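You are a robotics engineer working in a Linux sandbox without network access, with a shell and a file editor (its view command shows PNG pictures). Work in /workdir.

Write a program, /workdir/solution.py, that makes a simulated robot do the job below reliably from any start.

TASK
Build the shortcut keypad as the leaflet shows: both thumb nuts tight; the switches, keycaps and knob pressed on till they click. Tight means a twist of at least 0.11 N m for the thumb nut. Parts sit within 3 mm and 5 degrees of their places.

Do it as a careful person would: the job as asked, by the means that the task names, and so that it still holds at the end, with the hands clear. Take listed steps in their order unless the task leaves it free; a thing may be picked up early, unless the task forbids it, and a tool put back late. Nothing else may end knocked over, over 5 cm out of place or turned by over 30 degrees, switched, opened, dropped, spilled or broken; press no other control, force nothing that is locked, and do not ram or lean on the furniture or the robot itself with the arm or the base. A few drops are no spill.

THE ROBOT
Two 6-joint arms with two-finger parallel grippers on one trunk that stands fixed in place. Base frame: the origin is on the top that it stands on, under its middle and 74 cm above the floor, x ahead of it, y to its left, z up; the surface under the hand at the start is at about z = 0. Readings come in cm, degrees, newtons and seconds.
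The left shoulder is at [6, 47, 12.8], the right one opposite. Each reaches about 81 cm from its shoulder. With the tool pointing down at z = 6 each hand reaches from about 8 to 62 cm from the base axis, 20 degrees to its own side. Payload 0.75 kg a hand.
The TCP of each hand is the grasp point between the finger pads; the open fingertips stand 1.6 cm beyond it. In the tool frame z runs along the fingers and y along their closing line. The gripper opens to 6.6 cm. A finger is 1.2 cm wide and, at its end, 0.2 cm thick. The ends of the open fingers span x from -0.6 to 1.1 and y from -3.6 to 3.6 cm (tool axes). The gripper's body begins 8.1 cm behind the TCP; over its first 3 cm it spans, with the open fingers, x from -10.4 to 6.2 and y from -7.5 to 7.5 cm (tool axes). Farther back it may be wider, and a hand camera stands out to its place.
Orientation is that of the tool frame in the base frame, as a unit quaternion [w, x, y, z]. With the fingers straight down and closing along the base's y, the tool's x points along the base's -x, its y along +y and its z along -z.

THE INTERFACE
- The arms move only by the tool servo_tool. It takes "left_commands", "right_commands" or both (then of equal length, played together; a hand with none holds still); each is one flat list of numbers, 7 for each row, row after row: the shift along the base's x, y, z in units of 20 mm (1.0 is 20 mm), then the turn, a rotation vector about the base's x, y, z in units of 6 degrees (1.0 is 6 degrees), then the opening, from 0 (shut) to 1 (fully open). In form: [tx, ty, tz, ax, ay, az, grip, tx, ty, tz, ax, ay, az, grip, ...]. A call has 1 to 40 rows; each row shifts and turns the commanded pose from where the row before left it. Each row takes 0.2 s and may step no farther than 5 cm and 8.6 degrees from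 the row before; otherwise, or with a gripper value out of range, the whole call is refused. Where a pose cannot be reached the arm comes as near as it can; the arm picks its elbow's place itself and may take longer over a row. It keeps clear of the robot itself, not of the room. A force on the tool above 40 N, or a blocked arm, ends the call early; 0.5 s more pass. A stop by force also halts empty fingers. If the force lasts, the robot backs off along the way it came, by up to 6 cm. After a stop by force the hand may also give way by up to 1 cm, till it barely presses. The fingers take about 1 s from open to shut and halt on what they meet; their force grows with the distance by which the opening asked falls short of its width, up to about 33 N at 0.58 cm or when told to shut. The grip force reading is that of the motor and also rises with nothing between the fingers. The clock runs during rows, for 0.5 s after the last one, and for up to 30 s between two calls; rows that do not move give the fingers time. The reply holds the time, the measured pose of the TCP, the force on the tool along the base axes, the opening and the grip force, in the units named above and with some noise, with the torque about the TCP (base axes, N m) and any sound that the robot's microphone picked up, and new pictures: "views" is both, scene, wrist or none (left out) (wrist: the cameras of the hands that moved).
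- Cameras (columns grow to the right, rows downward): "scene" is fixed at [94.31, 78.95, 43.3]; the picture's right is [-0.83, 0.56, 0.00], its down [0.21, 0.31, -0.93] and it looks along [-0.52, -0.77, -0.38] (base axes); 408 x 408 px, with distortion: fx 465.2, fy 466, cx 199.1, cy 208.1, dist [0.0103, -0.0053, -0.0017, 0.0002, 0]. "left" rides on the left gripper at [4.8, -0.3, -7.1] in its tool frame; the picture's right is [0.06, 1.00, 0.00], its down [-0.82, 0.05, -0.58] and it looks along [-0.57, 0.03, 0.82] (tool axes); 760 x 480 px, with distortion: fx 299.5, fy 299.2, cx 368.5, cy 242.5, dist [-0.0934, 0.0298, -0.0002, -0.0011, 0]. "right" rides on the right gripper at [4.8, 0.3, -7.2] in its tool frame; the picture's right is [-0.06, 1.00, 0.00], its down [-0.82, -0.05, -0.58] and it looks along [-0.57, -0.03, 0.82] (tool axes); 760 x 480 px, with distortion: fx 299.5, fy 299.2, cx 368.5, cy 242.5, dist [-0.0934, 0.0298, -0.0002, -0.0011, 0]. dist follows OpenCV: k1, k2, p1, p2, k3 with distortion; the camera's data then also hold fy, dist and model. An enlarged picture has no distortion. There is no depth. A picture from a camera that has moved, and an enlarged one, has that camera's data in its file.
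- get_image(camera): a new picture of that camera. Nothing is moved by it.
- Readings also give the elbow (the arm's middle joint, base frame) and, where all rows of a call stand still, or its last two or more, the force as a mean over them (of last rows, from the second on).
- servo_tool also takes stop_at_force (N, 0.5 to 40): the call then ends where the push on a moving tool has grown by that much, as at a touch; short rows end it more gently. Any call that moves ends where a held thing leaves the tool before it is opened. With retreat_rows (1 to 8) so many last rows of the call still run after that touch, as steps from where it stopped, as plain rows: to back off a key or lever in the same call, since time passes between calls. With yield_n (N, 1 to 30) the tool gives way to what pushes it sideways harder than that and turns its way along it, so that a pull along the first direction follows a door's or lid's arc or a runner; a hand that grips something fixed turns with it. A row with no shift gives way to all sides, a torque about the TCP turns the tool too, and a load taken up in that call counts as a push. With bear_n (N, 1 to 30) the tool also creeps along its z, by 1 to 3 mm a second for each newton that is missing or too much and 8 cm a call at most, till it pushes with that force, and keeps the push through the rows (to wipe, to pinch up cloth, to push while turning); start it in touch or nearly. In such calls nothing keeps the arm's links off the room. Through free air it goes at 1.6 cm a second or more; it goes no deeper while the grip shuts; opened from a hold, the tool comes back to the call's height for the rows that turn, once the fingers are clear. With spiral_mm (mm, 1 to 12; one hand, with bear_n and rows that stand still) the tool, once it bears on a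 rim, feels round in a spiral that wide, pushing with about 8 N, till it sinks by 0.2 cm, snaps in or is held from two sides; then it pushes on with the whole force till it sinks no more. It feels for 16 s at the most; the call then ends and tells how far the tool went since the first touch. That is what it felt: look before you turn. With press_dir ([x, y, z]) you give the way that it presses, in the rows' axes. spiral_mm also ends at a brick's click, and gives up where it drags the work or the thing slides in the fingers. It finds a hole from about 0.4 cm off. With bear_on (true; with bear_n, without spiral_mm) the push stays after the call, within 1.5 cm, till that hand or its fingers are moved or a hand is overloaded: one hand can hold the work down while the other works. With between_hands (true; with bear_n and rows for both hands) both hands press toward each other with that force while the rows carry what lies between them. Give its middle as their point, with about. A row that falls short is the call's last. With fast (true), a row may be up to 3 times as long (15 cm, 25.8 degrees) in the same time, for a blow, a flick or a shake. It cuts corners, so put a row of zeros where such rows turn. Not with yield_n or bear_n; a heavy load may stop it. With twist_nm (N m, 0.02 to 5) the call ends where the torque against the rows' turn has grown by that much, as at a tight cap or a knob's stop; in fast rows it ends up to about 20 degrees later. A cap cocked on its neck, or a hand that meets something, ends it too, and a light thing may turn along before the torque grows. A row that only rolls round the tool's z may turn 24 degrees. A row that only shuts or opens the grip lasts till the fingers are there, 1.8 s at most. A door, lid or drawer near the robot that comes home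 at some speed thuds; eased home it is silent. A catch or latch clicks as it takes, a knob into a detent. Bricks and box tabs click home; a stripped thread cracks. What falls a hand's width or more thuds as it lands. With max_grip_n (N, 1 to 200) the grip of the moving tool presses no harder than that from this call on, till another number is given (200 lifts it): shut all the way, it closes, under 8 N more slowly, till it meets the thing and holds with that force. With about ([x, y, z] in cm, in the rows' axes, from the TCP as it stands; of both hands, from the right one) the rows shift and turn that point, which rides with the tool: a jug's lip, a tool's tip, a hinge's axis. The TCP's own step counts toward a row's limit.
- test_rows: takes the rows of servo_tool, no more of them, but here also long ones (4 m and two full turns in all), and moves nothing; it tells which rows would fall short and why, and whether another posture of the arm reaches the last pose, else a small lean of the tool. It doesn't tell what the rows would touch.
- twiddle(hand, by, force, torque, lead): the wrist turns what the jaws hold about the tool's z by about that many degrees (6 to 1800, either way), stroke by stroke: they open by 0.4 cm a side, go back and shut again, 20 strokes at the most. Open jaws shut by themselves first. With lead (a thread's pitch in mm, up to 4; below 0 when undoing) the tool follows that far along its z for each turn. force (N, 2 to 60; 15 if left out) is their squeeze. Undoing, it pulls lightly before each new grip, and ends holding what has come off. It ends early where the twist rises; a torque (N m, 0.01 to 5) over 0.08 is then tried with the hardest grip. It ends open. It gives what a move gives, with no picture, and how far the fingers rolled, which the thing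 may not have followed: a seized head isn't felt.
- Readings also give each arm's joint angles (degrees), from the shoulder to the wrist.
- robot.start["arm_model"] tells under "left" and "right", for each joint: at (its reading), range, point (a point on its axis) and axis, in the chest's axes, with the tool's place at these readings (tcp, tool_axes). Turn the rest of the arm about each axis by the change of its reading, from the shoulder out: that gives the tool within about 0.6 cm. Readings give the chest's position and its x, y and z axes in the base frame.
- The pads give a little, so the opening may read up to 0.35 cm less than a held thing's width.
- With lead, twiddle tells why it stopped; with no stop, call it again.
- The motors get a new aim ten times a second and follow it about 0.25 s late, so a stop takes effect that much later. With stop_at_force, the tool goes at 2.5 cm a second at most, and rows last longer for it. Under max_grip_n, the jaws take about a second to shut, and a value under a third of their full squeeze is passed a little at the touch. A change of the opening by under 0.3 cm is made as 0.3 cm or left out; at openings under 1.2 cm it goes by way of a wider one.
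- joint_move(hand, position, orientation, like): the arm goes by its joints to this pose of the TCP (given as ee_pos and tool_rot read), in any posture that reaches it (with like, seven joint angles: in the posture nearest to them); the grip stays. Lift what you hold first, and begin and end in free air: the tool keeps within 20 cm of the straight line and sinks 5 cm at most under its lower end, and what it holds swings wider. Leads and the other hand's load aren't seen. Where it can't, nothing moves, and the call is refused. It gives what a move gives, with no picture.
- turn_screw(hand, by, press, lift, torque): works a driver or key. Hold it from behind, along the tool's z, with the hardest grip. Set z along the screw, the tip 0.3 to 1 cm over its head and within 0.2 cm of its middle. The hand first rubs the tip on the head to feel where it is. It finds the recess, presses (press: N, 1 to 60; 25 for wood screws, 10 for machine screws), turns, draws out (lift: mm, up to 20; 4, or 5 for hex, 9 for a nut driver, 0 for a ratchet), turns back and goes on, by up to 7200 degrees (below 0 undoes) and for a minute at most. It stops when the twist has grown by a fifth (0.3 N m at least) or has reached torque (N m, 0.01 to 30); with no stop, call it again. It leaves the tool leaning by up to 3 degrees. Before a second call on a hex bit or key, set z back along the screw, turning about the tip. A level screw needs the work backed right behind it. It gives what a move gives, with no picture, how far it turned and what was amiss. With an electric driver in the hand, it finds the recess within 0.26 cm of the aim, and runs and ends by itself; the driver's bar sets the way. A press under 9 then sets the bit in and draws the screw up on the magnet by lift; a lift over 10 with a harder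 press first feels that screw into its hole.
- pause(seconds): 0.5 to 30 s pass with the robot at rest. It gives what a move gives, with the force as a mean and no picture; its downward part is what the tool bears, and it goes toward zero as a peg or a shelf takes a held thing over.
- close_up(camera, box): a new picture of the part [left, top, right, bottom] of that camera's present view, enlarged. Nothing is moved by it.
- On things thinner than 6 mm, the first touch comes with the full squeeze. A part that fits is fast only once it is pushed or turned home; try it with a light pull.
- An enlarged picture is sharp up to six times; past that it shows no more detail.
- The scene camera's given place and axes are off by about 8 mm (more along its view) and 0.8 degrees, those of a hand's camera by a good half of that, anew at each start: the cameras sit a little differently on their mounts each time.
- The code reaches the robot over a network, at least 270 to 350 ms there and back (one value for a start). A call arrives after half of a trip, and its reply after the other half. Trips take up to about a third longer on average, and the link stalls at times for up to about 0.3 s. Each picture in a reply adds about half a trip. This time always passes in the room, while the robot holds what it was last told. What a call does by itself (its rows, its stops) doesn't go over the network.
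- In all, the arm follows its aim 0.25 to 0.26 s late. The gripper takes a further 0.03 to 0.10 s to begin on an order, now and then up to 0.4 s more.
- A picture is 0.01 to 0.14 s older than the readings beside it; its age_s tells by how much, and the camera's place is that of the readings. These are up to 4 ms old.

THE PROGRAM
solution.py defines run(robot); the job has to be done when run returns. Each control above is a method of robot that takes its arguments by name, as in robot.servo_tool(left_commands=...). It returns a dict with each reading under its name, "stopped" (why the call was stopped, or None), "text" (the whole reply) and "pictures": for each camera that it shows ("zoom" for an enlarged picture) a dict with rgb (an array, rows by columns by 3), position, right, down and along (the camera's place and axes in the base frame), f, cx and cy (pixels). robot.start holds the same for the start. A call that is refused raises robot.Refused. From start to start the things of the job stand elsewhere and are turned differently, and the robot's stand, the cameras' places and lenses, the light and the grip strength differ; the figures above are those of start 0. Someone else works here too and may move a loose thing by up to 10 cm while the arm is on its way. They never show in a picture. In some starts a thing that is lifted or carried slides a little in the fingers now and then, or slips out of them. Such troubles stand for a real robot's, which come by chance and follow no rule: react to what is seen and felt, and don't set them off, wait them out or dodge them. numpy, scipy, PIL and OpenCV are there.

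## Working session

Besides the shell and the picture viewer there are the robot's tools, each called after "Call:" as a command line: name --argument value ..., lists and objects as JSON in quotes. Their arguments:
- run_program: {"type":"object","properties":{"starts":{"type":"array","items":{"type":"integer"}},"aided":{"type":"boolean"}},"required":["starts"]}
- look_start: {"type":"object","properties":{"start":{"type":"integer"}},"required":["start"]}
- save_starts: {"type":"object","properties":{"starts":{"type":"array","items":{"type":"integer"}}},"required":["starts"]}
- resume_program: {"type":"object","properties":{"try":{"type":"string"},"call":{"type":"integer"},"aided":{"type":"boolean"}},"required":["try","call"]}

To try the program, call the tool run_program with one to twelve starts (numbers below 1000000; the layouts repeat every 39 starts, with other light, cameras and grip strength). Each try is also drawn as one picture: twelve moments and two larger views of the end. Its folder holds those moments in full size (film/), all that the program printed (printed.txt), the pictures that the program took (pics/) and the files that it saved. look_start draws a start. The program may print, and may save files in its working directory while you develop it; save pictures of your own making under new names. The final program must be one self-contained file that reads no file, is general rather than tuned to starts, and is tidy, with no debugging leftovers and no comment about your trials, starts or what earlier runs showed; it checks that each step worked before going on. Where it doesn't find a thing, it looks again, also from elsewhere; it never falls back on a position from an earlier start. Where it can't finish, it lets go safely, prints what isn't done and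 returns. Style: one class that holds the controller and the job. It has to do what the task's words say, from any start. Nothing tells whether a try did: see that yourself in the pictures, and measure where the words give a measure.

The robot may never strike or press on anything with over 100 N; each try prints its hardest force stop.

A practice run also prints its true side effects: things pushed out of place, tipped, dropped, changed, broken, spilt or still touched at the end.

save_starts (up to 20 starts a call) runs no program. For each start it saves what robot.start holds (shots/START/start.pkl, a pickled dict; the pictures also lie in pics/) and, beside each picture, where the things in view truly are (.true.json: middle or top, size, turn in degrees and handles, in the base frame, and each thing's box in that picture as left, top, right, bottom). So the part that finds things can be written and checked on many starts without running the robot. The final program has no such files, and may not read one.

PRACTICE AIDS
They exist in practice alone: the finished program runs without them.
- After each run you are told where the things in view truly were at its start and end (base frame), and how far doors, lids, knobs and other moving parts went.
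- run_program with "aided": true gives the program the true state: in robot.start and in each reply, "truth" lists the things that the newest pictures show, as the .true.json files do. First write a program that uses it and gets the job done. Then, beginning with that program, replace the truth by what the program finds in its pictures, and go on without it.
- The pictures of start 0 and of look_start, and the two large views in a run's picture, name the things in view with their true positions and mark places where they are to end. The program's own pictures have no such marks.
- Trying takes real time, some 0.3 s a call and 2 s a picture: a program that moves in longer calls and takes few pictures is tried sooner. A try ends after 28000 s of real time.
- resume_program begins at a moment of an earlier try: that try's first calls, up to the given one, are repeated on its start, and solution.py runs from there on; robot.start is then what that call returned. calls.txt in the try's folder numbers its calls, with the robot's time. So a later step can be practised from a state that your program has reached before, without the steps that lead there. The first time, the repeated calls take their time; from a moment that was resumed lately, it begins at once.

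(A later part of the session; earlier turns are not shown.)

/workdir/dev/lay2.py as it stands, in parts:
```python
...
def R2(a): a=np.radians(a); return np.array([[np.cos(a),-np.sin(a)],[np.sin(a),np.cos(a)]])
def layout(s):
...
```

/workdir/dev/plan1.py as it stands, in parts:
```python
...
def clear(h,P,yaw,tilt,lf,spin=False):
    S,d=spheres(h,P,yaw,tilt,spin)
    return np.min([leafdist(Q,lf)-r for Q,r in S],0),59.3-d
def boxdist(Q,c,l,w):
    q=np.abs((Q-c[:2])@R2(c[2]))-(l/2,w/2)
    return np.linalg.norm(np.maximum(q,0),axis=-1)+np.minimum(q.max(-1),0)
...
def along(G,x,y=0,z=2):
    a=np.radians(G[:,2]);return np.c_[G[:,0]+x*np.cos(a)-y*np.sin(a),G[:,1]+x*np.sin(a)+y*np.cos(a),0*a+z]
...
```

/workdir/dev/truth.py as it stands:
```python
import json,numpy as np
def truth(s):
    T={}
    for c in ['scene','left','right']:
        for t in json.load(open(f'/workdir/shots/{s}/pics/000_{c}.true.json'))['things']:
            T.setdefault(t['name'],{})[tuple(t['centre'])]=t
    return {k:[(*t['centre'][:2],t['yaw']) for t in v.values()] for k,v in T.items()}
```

```bash
cd /workdir
cd dev; cat lay2.py | head -40; cat > plan2.py <<'E'
from plan1 import *
def one(h,P,yaw,tilt,lf): 
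    c,r=clear(h,np.array([P],float),np.array([yaw],float),np.array([tilt],float),lf); return c[0],59.3-r[0]
def footclear(g,L,names=('A','B')):
    g=np.atleast_2d(g); dims=dict(A=(24,22),B=(24,22),leaf=(42,19.3))
    return np.min([boxdist(along(g,x,y)[:,:2],L[n],*dims[n]) for x in np.linspace(-10.2,10.2,21) for y in(-2.7,2.7) for n in names],0)
for s in range(39):
    L=layout(s);lf=L['leaf'];R=R2(lf[2])
    def lane(t,gap): return np.r_[lf[:2]+R@[t,-9.65-2.7-gap],lf[2]]
    tA,tB=[(R.T@(L[n][:2]-lf[:2])) for n in 'AB']
    t1=(tA[0]+tB[0])/2
    s1=lane(t1,2.5); out=f'{s:2d} lf {lf[2]:.0f} dB {L["B"][2]-lf[2]:4.0f} stripB {-tB[1]-11-9.65:4.1f} | s1 {s1.round(0)} fc {footclear(s1,L)[0]:.1f}'
    c,d=one('right',[*s1[:2],2.5],s1[2]+180,15,lf); out+=f' R c{c:.0f} d{d:.0f}'
    P=along(s1[None],2.6,0,2.3)[0]; c,d=one('left',P,s1[2],18,lf); out+=f' L c{c:.0f} d{d:.0f}'
    out+=' | s2'
    for back in (4,8):
        gaps=np.arange(.5,4,.1); sc=[min(g,min(footclear(lane(t,g),L,'B')[0] for t in np.linspace(t1,tB[0]-back,6))) for g in gaps]; g=gaps[np.argmax(sc)]; s2=lane(tB[0]-back,g)
        c,d=one('left',along(s2[None],-8.6,.5,4.5)[0],s2[2],0,lf); c2,d2=one('left',along(s2[None],8.6,.5,4.5)[0],s2[2]-90,0,lf); out+=f' [{max(sc):.1f} c{c:.0f},{c2:.0f} d{d:.0f},{d2:.0f}]'
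    A=L['A'];w=along(A[None],0,-6.84,2.5)[0]; out+=' | wt '+' '.join('%.0f'%one('right',w,A[2]+180,t,lf)[1] for t in(15,25))
    c0=L['case'];out+=' | first %.0f %.0f'%(one('right',along(c0[None],-6,0,2.3)[0],c0[2]+180,20,lf)[1],one('left',along(c0[None],6,0,2.3)[0],c0[2],20,lf)[1])
    print(out)
E
python3 plan2.py
```

```text
from truth import truth
import numpy as np, cv2
def R2(a): a=np.radians(a); return np.array([[np.cos(a),-np.sin(a)],[np.sin(a),np.cos(a)]])
def layout(s):
    T=truth(s);L={}
    g=lambda n:np.array(T[n][0])
    L['case']=g('keypad case')
    p=g('switch plate');L['A']=np.r_[p[:2]-R2(p[2])@[0,6.38],p[2]]
    for n,o in (('volume knob',(6.5,-5.25)),('red keycap',(2.5,6.54)),('yellow keycap',(-7.5,6.54))):
        if n in T: k=g(n);L['B']=np.r_[k[:2]-R2(k[2])@o,k[2]];break
    L['leaf']=g('leaflet');L['T']=T
    return L
def box(c,l,w): return np.array([(l/2,w/2),(-l/2,w/2),(-l/2,-w/2),(l/2,-w/2)])@R2(c[2]).T+c[:2]
def px(p): p=np.array(p,float);return np.stack([(55-p[...,1])*2.6,(70-p[...,0])*2.6],-1).round().astype(np.int32)
def drawlay(L,s):
    im=np.full((170,286,3),255,np.uint8)
    for y in(47,-47): cv2.circle(im,tuple(map(int,px((6,y)))),int(57*2.6),(200,200,0))
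    for n,l,w,c in(('case',20.4,5.4,(200,0,200)),('A',24,22,(90,90,90)),('B',24,22,(90,90,90)),('leaf',42,19.3,(0,150,0))): cv2.polylines(im,[px(box(L[n],l,w))],True,c)
    for n,v in L['T'].items():
        if n not in('leaflet','keypad case'):
            for p in v: cv2.circle(im,tuple(map(int,px(p[:2]))),2,(0,0,255) if 'nut' in n else (0,0,0),-1)
    cv2.putText(im,str(s),(2,160),0,.5,(0,0,0));cv2.rectangle(im,(0,0),(285,169),(0,0,0))
    return im
if __name__=='__main__':
    ims=[drawlay(layout(s),s) for s in range(40)]
    cv2.imwrite('m.png',np.vstack([np.hstack(ims[i:i+5]) for i in range(0,40,5)]))
 0 lf 92 dB    8 stripB 11.8 | s1 [37.  7. 92.] fc 5.6 R c3 d58 L c3 d45 | s2 [2.7 c4,7 d42,33] [3.0 c4,5 d45,35] | wt 57 57 | first 57 57
 1 lf 90 dB    3 stripB 11.2 | s1 [31. -2. 90.] fc 4.0 R c3 d48 L c3 d48 | s2 [2.7 c4,7 d45,33] [2.8 c4,5 d48,35] | wt 50 49 | first 50 53
 2 lf 95 dB   -7 stripB 10.9 | s1 [35. -9. 95.] fc 6.6 R c3 d45 L c3 d56 | s2 [2.0 c3,9 d51,37] [2.0 c3,6 d55,40] | wt 50 48 | first 53 59
 3 lf 79 dB   16 stripB  7.9 | s1 [35. -5. 79.] fc 4.3 R c3 d47 L c3 d54 | s2 [-0.2 c2,10 d49,40] [0.7 c2,7 d52,42] | wt 53 53 | first 50 63
 4 lf 82 dB   10 stripB  5.0 | s1 [37. -6. 82.] fc 2.7 R c3 d48 L c3 d55 | s2 [-2.2 c2,8 d51,41] [-1.5 c2,6 d53,43] | wt 56 56 | first 50 62
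 5 lf 87 dB    1 stripB  7.4 | s1 [36.  4. 87.] fc 3.8 R c3 d55 L c3 d46 | s2 [0.9 c2,9 d42,34] [1.0 c2,7 d45,35] | wt 56 54 | first 60 53
 6 lf 87 dB    5 stripB  7.9 | s1 [36. -7. 87.] fc 4.4 R c3 d46 L c3 d56 | s2 [0.9 c2,10 d50,39] [1.1 c2,8 d54,42] | wt 54 53 | first 58 60
 7 lf 91 dB   11 stripB  9.4 | s1 [33. -8. 91.] fc 4.9 R c3 d44 L c3 d54 | s2 [1.2 c2,9 d49,36] [1.6 c3,7 d52,39] | wt 50 49 | first 51 55
 8 lf 90 dB   -8 stripB 11.4 | s1 [32. -8. 90.] fc 6.5 R c3 d43 L c3 d54 | s2 [2.2 c3,9 d49,36] [2.2 c3,6 d52,39] | wt 48 46 | first 51 57
 9 lf 97 dB   -7 stripB 15.0 | s1 [34. -9. 97.] fc 2.4 R c3 d44 L c3 d56 | s2 [3.9 c5,8 d52,38] [3.9 c5,6 d56,41] | wt 51 50 | first 58 59
10 lf 85 dB   -1 stripB  8.8 | s1 [36.  8. 85.] fc 5.0 R c3 d59 L c3 d44 | s2 [1.6 c3,10 d41,35] [1.6 c3,8 d43,35] | wt 58 57 | first 64 50
11 lf 97 dB   -9 stripB 13.5 | s1 [38. -9. 97.] fc 2.6 R c3 d47 L c3 d57 | s2 [3.2 c4,6 d54,40] [3.2 c4,5 d57,43] | wt 54 52 | first 55 62
12 lf 104 dB  -22 stripB 14.9 | s1 [ 37.  -0. 104.] fc 1.3 R c1 d53 L c3 d49 | s2 [2.9 c4,5 d46,32] [2.9 c4,4 d50,35] | wt 58 57 | first 60 57
13 lf 75 dB   11 stripB  2.6 | s1 [37. -4. 75.] fc 2.1 R c3 d49 L c2 d55 | s2 [-4.4 c2,10 d51,44] [-3.8 c2,8 d53,45] | wt 54 52 | first 49 65
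14 lf 80 dB    6 stripB  4.5 | s1 [36. -1. 80.] fc 3.6 R c3 d51 L c2 d51 | s2 [-2.1 c2,9 d46,39] [-1.7 c2,7 d49,40] | wt 52 51 | first 56 60
15 lf 94 dB    3 stripB 14.0 | s1 [36.  2. 94.] fc 5.6 R c3 d54 L c3 d48 | s2 [3.9 c5,7 d45,34] [3.9 c5,5 d48,36] | wt 59 59 | first 57 54
16 lf 77 dB   13 stripB  0.1 | s1 [40. -6. 77.] fc 2.3 R c3 d50 L c3 d57 | s2 [-6.8 c2,13 d53,45] [-6.4 c2,10 d55,47] | wt 55 55 | first 54 59
17 lf 89 dB    5 stripB  8.1 | s1 [36.  3. 89.] fc 3.1 R c3 d55 L c3 d47 | s2 [1.0 c2,6 d44,34] [1.2 c2,4 d47,36] | wt 55 54 | first 60 54
18 lf 95 dB    4 stripB 16.5 | s1 [33.  1. 95.] fc 6.2 R c3 d52 L c3 d46 | s2 [3.9 c5,9 d44,32] [3.9 c5,6 d47,34] | wt 55 54 | first 57 56
19 lf 86 dB    6 stripB  7.4 | s1 [36. -6. 86.] fc 2.9 R c3 d47 L c3 d55 | s2 [0.6 c2,9 d51,40] [0.8 c2,7 d54,42] | wt 54 53 | first 51 65
20 lf 87 dB   -4 stripB  6.9 | s1 [37. -6. 87.] fc 4.1 R c3 d48 L c3 d55 | s2 [0.2 c2,8 d51,40] [0.2 c2,6 d54,42] | wt 57 57 | first 53 61
21 lf 88 dB   -1 stripB 10.2 | s1 [32. -7. 88.] fc 4.6 R c3 d44 L c3 d53 | s2 [2.3 c3,10 d49,37] [2.3 c3,8 d52,39] | wt 48 47 | first 55 56
22 lf 96 dB   -2 stripB 15.8 | s1 [ 33. -10.  96.] fc 7.5 R c3 d43 L c3 d55 | s2 [3.9 c5,8 d52,37] [3.9 c5,6 d55,40] | wt 54 55 | first 52 62
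23 lf 95 dB    1 stripB 13.4 | s1 [34. -9. 95.] fc 6.6 R c3 d44 L c3 d55 | s2 [3.9 c5,8 d51,37] [3.9 c5,6 d55,40] | wt 54 53 | first 52 60
24 lf 95 dB   -5 stripB 13.3 | s1 [35. -9. 95.] fc 4.8 R c3 d45 L c3 d55 | s2 [3.4 c4,6 d52,38] [3.4 c4,5 d55,41] | wt 53 53 | first 49 62
25 lf 96 dB    1 stripB 15.0 | s1 [36.  5. 96.] fc 5.9 R c3 d57 L c3 d45 | s2 [3.9 c5,7 d42,32] [3.9 c5,5 d45,34] | wt 56 54 | first 63 49
26 lf 97 dB  -14 stripB 14.8 | s1 [36. -9. 97.] fc 2.0 R c3 d46 L c3 d56 | s2 [3.4 c4,7 d54,40] [3.4 c4,5 d57,43] | wt 55 54 | first 54 60
27 lf 99 dB   -8 stripB 16.3 | s1 [34.  1. 99.] fc 3.1 R c3 d52 L c3 d47 | s2 [3.9 c5,8 d44,31] [3.9 c5,6 d48,34] | wt 55 53 | first 59 55
28 lf 92 dB   -2 stripB  8.5 | s1 [38.  7. 92.] fc 2.6 R c1 d59 L c3 d45 | s2 [1.3 c2,8 d41,33] [1.3 c2,6 d44,34] | wt 55 53 | first 61 53
29 lf 84 dB    3 stripB  9.1 | s1 [35.  4. 84.] fc 4.2 R c3 d55 L c3 d47 | s2 [1.7 c3,10 d43,36] [1.8 c3,8 d46,37] | wt 52 50 | first 55 61
30 lf 91 dB   -3 stripB 13.4 | s1 [33. -9. 91.] fc 7.7 R c3 d44 L c3 d54 | s2 [3.7 c4,10 d50,37] [3.7 c4,7 d53,40] | wt 53 52 | first 56 61
31 lf 99 dB  -14 stripB 12.2 | s1 [ 37. -10.  99.] fc 3.7 R c3 d46 L c3 d57 | s2 [2.1 c3,7 d53,38] [2.1 c3,5 d56,41] | wt 53 52 | first 48 66
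32 lf 96 dB   -6 stripB 12.7 | s1 [36.  0. 96.] fc 3.1 R c3 d53 L c3 d49 | s2 [3.0 c4,5 d45,33] [3.0 c4,4 d48,35] | wt 52 51 | first 56 58
33 lf 92 dB   -3 stripB 13.4 | s1 [35. -9. 92.] fc 5.0 R c3 d45 L c3 d56 | s2 [3.7 c4,7 d52,40] [3.7 c4,5 d55,42] | wt 51 51 | first 51 60
34 lf 100 dB  -10 stripB 15.4 | s1 [ 34.   0. 100.] fc 2.4 R c2 d52 L c3 d47 | s2 [3.9 c5,7 d45,32] [3.9 c5,6 d48,34] | wt 55 54 | first 61 54
35 lf 106 dB  -12 stripB 13.4 | s1 [ 39. -11. 106.] fc 0.3 R c3 d47 L c3 d58 | s2 [2.9 c4,4 d56,40] [2.9 c4,4 d59,43] | wt 54 53 | first 48 67
36 lf 96 dB   -3 stripB 13.5 | s1 [33. -9. 96.] fc 4.8 R c3 d44 L c3 d55 | s2 [3.7 c5,7 d51,37] [3.7 c5,5 d55,40] | wt 55 54 | first 53 61
37 lf 93 dB  -16 stripB 13.5 | s1 [35. -9. 93.] fc 6.1 R c3 d45 L c3 d56 | s2 [2.6 c3,6 d51,38] [2.6 c3,4 d55,41] | wt 55 54 | first 52 62
38 lf 97 dB   -9 stripB 10.7 | s1 [37. -8. 97.] fc 1.1 R c3 d47 L c3 d56 | s2 [1.7 c3,4 d53,39] [1.7 c3,3 d56,42] | wt 53 52 | first 50 67
```

```bash
cd /workdir && ls -la . src dev && wc -l src/*.py *.py dev/*.py
```

```text
.:
total 84
drwxr-xr-x  9 agent agent  4096 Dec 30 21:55 .
drwxr-xr-x 22 root  root   4096 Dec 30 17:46 ..
drwxr-xr-x  2 agent agent  4096 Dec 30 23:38 __pycache__
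drwxr-xr-x  2 agent agent  4096 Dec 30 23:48 dev
drwxr-xr-x  2 agent agent  4096 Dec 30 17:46 pics
drwxr-xr-x 22 agent agent  4096 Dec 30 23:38 runs
drwxr-xr-x 42 agent agent  4096 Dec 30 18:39 shots
-rw-r--r--  1 agent agent 39849 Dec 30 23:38 solution.py
drwxr-xr-x  2 agent agent  4096 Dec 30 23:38 src
drwxr-xr-x  3 agent agent  4096 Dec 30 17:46 start0

dev:
total 10164
drwxr-xr-x 2 agent agent    4096 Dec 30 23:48 .
drwxr-xr-x 9 agent agent    4096 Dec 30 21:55 ..
-rw-r--r-- 1 agent agent    3347 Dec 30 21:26 ba.py
-rw-r--r-- 1 agent agent    2822 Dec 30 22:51 ba2.py
-rw-r--r-- 1 agent agent    2769 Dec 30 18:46 core0.py
-rw-r--r-- 1 agent agent   13416 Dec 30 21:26 eng.py
-rw-r--r-- 1 agent agent   11845 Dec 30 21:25 errA.pkl
-rw-r--r-- 1 agent agent     597 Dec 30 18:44 grid.py
-rw-r--r-- 1 agent agent     906 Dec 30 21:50 k1.py
-rw-r--r-- 1 agent agent     700 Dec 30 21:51 k2.py
-rw-r--r-- 1 agent agent    1564 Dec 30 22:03 k3.py
-rw-r--r-- 1 agent agent     830 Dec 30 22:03 k4.py
-rw-r--r-- 1 agent agent     698 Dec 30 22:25 k5.py
-rw-r--r-- 1 agent agent     557 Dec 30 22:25 k6.py
-rw-r--r-- 1 agent agent    1306 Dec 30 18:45 kin.py
-rw-r--r-- 1 agent agent    1068 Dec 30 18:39 lay.py
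-rw-r--r-- 1 agent agent    1496 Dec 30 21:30 lay2.py
-rw-r--r-- 1 agent agent     137 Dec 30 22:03 lib.py
-rw-r--r-- 1 agent agent  753570 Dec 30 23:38 m.png
-rw-r--r-- 1 agent agent 3376642 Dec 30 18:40 m0.png
-rw-r--r-- 1 agent agent 1484618 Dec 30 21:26 m1.png
-rw-r--r-- 1 agent agent 3453135 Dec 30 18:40 m2.png
-rw-r--r-- 1 agent agent 1160459 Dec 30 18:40 m3.png
-rwxr-xr-x 1 agent agent     205 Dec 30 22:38 mk.sh
-rw-r--r-- 1 agent agent     440 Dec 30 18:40 mont.py
-rw-r--r-- 1 agent agent    3187 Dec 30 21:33 plan1.py
-rw-r--r-- 1 agent agent    1635 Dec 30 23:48 plan2.py
-rw-r--r-- 1 agent agent     773 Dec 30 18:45 t1.py
-rw-r--r-- 1 agent agent     570 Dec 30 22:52 t10.py
-rw-r--r-- 1 agent agent     517 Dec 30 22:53 t11.py
-rw-r--r-- 1 agent agent     852 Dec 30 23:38 t12.py
-rw-r--r-- 1 agent agent    1186 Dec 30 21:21 t2.py
-rw-r--r-- 1 agent agent    2477 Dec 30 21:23 t3.py
-rw-r--r-- 1 agent agent     970 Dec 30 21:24 t4.py
-rw-r--r-- 1 agent agent    1710 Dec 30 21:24 t5.py
-rw-r--r-- 1 agent agent    1579 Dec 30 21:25 t6.py
-rw-r--r-- 1 agent agent    1836 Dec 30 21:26 t7.py
-rw-r--r-- 1 agent agent     672 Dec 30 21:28 t8.py
-rw-r--r-- 1 agent agent    2792 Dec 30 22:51 t9.py
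-rw-r--r-- 1 agent agent     856 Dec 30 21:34 top.py
-rw-r--r-- 1 agent agent     323 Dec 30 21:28 truth.py

src:
total 112
drwxr-xr-x 2 agent agent  4096 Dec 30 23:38 .
drwxr-xr-x 9 agent agent  4096 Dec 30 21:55 ..
-rw-r--r-- 1 agent agent  4060 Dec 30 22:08 a_geometry.py
-rw-r--r-- 1 agent agent  5214 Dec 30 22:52 b_shapes.py
-rw-r--r-- 1 agent agent  9810 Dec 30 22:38 c_vision.py
-rw-r--r-- 1 agent agent 10859 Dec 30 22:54 d_control.py
-rw-r--r-- 1 agent agent  3129 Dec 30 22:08 dev_hooks.py
-rw-r--r-- 1 agent agent  2158 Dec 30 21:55 x1.py
-rw-r--r-- 1 agent agent  1246 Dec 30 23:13 x10.py
-rw-r--r-- 1 agent agent  1717 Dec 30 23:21 x11.py
-rw-r--r-- 1 agent agent   873 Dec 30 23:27 x12.py
-rw-r--r-- 1 agent agent  1156 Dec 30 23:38 x13.py
-rw-r--r-- 1 agent agent  1512 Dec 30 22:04 x2.py
-rw-r--r-- 1 agent agent  4110 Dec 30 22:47 x3.py
-rw-r--r-- 1 agent agent  1546 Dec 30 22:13 x4.py
-rw-r--r-- 1 agent agent   959 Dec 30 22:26 x5.py
-rw-r--r-- 1 agent agent  1370 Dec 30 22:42 x6.py
-rw-r--r-- 1 agent agent  1840 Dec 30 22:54 x7.py
-rw-r--r-- 1 agent agent  2849 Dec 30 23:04 x8.py
-rw-r--r-- 1 agent agent   930 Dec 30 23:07 x9.py
-rw-r--r-- 1 agent agent  5621 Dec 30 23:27 xcommon.py
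   121 src/a_geometry.py
    98 src/b_shapes.py
   182 src/c_vision.py
   200 src/d_control.py
    59 src/dev_hooks.py
    35 src/x1.py
    22 src/x10.py
    31 src/x11.py
    15 src/x12.py
    15 src/x13.py
    21 src/x2.py
    50 src/x3.py
    20 src/x4.py
    13 src/x5.py
    17 src/x6.py
    30 src/x7.py
    38 src/x8.py
    15 src/x9.py
    81 src/xcommon.py
   756 solution.py
    51 dev/ba.py
    38 dev/ba2.py
    48 dev/core0.py
   230 dev/eng.py
    11 dev/grid.py
    19 dev/k1.py
    14 dev/k2.py
    25 dev/k3.py
    13 dev/k4.py
    12 dev/k5.py
    11 dev/k6.py
    26 dev/kin.py
    15 dev/lay.py
    26 dev/lay2.py
     2 dev/lib.py
    12 dev/mont.py
    48 dev/plan1.py
    21 dev/plan2.py
    15 dev/t1.py
     7 dev/t10.py
    12 dev/t11.py
    14 dev/t12.py
    25 dev/t2.py
    40 dev/t3.py
    17 dev/t4.py
    18 dev/t5.py
    30 dev/t6.py
    27 dev/t7.py
    13 dev/t8.py
    28 dev/t9.py
    15 dev/top.py
     7 dev/truth.py
  2709 total
```

```bash
cd /workdir && cat src/a_geometry.py src/b_shapes.py
```

```text
"""Builds the shortcut keypad with two arms, finding every part by fitting its shape to the hand cameras' pictures.

Lengths are in cm. A pose is a 4 x 4 matrix. A part's frame lies in the middle of its underside, with z up and,
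for the long parts, x toward the knob's end.
"""
from types import SimpleNamespace as Record

import cv2
import numpy as np
from numpy.linalg import inv, norm
from scipy.spatial import ConvexHull
from scipy.spatial.transform import Rotation

UP = np.array([0, 0, 1.0])
DOWN = np.diag([-1.0, 1, -1])


# ---------------------------------------------------------------- poses

def turn(vector):
    """The rotation matrix of a rotation vector."""
    return cv2.Rodrigues(np.asarray(vector, float))[0]


def turn_of(rotation):
    return Rotation.from_matrix(rotation).as_rotvec()


def pose(position=(0, 0, 0), rotation=None):
    matrix = np.eye(4)
    matrix[:3, 3] = position
    if rotation is not None:
        matrix[:3, :3] = rotation
    return matrix


def flat(x=0.0, y=0.0, z=0.0, yaw=0.0):
    return pose((x, y, z), turn(UP * np.radians(yaw)))


def yaw_of(frame):
    return np.degrees(np.arctan2(frame[1, 0] - frame[0, 1], frame[0, 0] + frame[1, 1]))


def lean_of(frame):
    return np.degrees(np.arccos(np.clip(abs(frame[2, 2]), 0, 1)))


def raised(frame, height):
    return pose(UP * height) @ frame


def carry(frame, points):
    return np.asarray(points, float) @ frame[:3, :3].T + frame[:3, 3]


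def between(first, second):
    """Shift and turn from one pose to another, in the first one's axes."""
    change = inv(first) @ second
    return np.r_[change[:3, 3], turn_of(change[:3, :3])]


def stepped(frame, change):
    return frame @ pose(change[:3], turn(change[3:]))


def wrap(angle, period=360):
    return (angle + period / 2) % period - period / 2


def righting(axis):
    """The smallest rotation vector that stands an axis upright."""
    across = np.cross(axis, UP)
    return across * np.arctan2(norm(across), axis[2]) / (norm(across) + 1e-12)


def facing(yaw, tilt=0.0):
    """A tool pointing down whose camera looks toward yaw; a positive tilt swings the wrist that way too."""
    return turn(UP * np.radians(yaw)) @ turn((0, np.radians(tilt), 0)) @ DOWN


def pinching(point, yaw, tilt=0.0):
    """The tool pose that has the middle of the fingertips at a point."""
    return pose(point, facing(yaw, tilt)) @ flat(-PAD_MIDDLE, 0, -FINGERTIP)


# ---------------------------------------------------------------- the arm

UPPER_ARM, FOREARM, HAND_LENGTH = np.array([5.955, 0, 30]), 30.0, 19.97
FULL_OPENING = 6.6
ROLL_LIMIT = 166


def chain(shoulder, joints):
    """The tool's pose and the Jacobian at these joint angles."""
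    links = (UP * 0, UPPER_ARM, UP * FOREARM, UP * 0, UP * 0, UP * HAND_LENGTH)
    rotation, point, points, axes = np.eye(3), shoulder, [], []
    for axis, angle, link in zip(np.eye(3)[[2, 1, 1, 2, 1, 2]], joints, links):
        points.append(point)
        axes.append(rotation @ axis)
        rotation = rotation @ turn(axis * angle)
        point = point + rotation @ link
    return pose(point, rotation), np.vstack([np.cross(axes, point - np.array(points)).T, np.transpose(axes)])


def arm_angles(wrist):
    """Waist, shoulder and elbow angles for wrist positions measured from the shoulder."""
    upper, crook = norm(UPPER_ARM), np.arctan2(UPPER_ARM[0], UPPER_ARM[2])
    x, y, z = np.moveaxis(wrist, -1, 0)
    bend = np.arccos(np.clip((x * x + y * y + z * z - upper ** 2 - FOREARM ** 2) / (2 * upper * FOREARM), -1, 0.995))
    rise = np.arctan2(np.hypot(x, y), z) - np.arctan2(FOREARM * np.sin(bend), upper + FOREARM * np.cos(bend))
    return np.arctan2(y, x), rise - crook, bend + crook


def joints_for(shoulder, tool):
    waist, rise, bend = arm_angles(tool[:3, 3] - HAND_LENGTH * tool[:3, 2] - shoulder)
    rest = (turn(UP * waist) @ turn((0, rise + bend, 0))).T @ tool[:3, :3]
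    return np.array([waist, rise, bend, np.arctan2(rest[1, 2], rest[0, 2]), np.arccos(rest[2, 2]),
                     np.arctan2(rest[2, 1], -rest[2, 0])])


# ---------------------------------------------------------------- shapes: lists of convex solids and flat marks

def oblong(length, width, z, x=0.0, y=0.0):
    return np.array([(x + a * length / 2, y + b * width / 2, z) for a, b in ((1, 1), (-1, 1), (-1, -1), (1, -1))])


def circle(diameter, z, x=0.0, y=0.0, sides=24):
    angle = (np.arange(sides) + 0.5) * 2 * np.pi / sides
    return np.c_[x + diameter / 2 * np.cos(angle), y + diameter / 2 * np.sin(angle), np.full(sides, float(z))]


def rounded(length, width, radius, z):
    corner = circle(2 * radius, z, sides=16)
    return corner + np.sign(corner) * (length / 2 - radius, width / 2 - radius, 0)


def solid(paint, *rings, creases=False, hollow=False, silent=False):
    """The hull of some rings. Each edge holds its ends, its two faces' normals and a point on its inner side."""
    points = np.vstack(rings)
    hull = ConvexHull(points)
    normals = hull.equations[:, :3]
    edges = [(*points[np.delete(corners, k)], normals[i], normals[j], points.mean(0))
             for i, (corners, neighbours) in enumerate(zip(hull.simplices, hull.neighbors))
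             for k, j in enumerate(neighbours) if i < j and normals[i] @ normals[j] < 0.9999]
    return Record(paint=paint, planes=np.unique(hull.equations.round(5), axis=0), points=points, creases=creases,
                  hollow=hollow, edges=np.array(edges)[:0 if silent else None])


def block(paint, xs, ys, zs, **options):
    return solid(paint, [(x, y, z) for x in xs for y in ys for z in zs], **options)


def mark(paint, ring, hole=False, creases=False):
    middle = ring.mean(0)
    edges = [(a, b, UP, UP * creases, a + b - middle if hole else middle) for a, b in zip(ring, np.roll(ring, -1, 0))]
    return Record(paint=paint, planes=None, points=ring, creases=creases, edges=np.array(edges))


STUDS = ((8.6, 0.5), (-8.6, 0.5))
KEYS = dict(red=-5.4, yellow=-3.0, green=-0.6, blue=1.8)
DIAL = 5.08
STUD_TOP, PLATE_TOP, TRAY_FLOOR = 3.2, 2.3, 0.45


def case_shape():
    pieces = [block('purple', (-10.18, 10.18), (-2.685, 2.685), (0.2, 0.45))]
    for x, y in STUDS:
        end = np.sign(x)
        pieces += [block('purple', (end * 9.81, end * 10.18), (-2.685, 2.685), (0.2, 1.8), creases=True),
                   block('purple', (end * 5.56, end * 5.87), (-1.15, 1.15), (0.45, 1), creases=True),
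                   solid('purple', circle(1.4, 0.45, x, y, 12), circle(1.4, 1.6, x, y, 12)),
                   solid('grey', *(circle(d, z, x, y, 12) for d, z in ((0.62, 1.6), (0.62, 2.98), (0.38, STUD_TOP))))]
        for side in (-1, 1):
            pieces += [block('purple', (end * 1.61, end * 9.81), (side * 2.315, side * 2.685), (0.2, 1.8), creases=True),
                       block('purple', (end * 3.61, end * 5.56), (side * 0.84, side * 1.15), (0.45, 1), creases=True)]
    return pieces


def board_shape():
    return [block('green', (-9.58, 9.58), (-2.13, 2.13), (0, 0.16)),
            *(mark('green', circle(0.69, 0.16, x, y, 12), hole=True) for x, y in STUDS),
            *(mark('green', circle(0.3, 0.16, x, 0, 8), hole=True) for x in KEYS.values()),
            solid('grey', oblong(1.2, 1.2, 0.16, DIAL), oblong(1.2, 1.2, 0.9, DIAL), silent=True),
            solid('grey', circle(0.6, 0.9, DIAL, 0, 12), circle(0.6, 1.78, DIAL, 0, 12), silent=True)]


def plate_shape():
    return [block('white', (-10.2, 10.2), (-2.695, 2.695), (0, 0.5), silent=True), mark('white', oblong(20.4, 5.39, 0.5)),
            *(mark('white', oblong(1.425, 1.425, 0.5, x), hole=True) for x in (*KEYS.values(), DIAL)),
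            *(mark('white', circle(0.68, 0.5, x, y, 12), hole=True) for x, y in STUDS)]


def finger_shape(side):
    """One finger about its inner face: the blade that shows as an outline, and the knuckle that only hides things."""
    blade = np.vstack([oblong(1.0, 0.175, 1.6, 0.333, 0.08), oblong(4.96, 2.61, -5.4, -0.29, 2.025)])
    knuckle = [(x, y, z) for x in (-3, 2.3) for y, z in ((1.3, -1.2), (4, -2), (5, -7), (1.3, -7))]
    return [solid('dark', blade * (1, side, 1)), solid('dark', np.multiply(knuckle, (1, side, 1)), silent=True)]


FINGERS = {side: finger_shape(side) for side in (-1, 1)}
FINGERTIP, PAD_MIDDLE = 1.6, 0.33
SHAPES = dict(
    case=case_shape(), board=board_shape(), plate=plate_shape(),
    weight=[solid('brass', oblong(11, 1.6, 0), oblong(11, 1.6, 0.94), oblong(10.88, 1.48, 1.0))],
    tray=[solid('grey', rounded(23.4, 21.4, 1.27, 0), rounded(24, 22, 1.27, 1.16), hollow=True)],
    nut=[solid('dark', circle(2.44, 0), circle(2.44, 1.27))],
    knob=[solid('orange', circle(2.38, 0), circle(2.38, 1.59), circle(2.06, 1.7))],
    switch=[solid('dark', oblong(1.35, 1.35, 0), oblong(1.35, 1.35, 0.5)),
            solid('dark', oblong(1.558, 1.558, 0.5), oblong(1.558, 1.558, 0.834), oblong(1.243, 1.243, 1.105), creases=True),
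            mark('red', oblong(0.72, 0.72, 1.13)), block('red', (-0.2, 0.2), (-0.2, 0.2), (1.1, 1.5), silent=True)],
    **{colour: [solid(colour, oblong(1.766, 1.766, 0), oblong(1.766, 1.766, 0.79), oblong(1.446, 1.446, 1.172), creases=True)]
       for colour in KEYS})


def jaws(tool, opening):
    return [(shape, tool @ flat(0, side * opening / 2)) for side, shape in FINGERS.items()]
```

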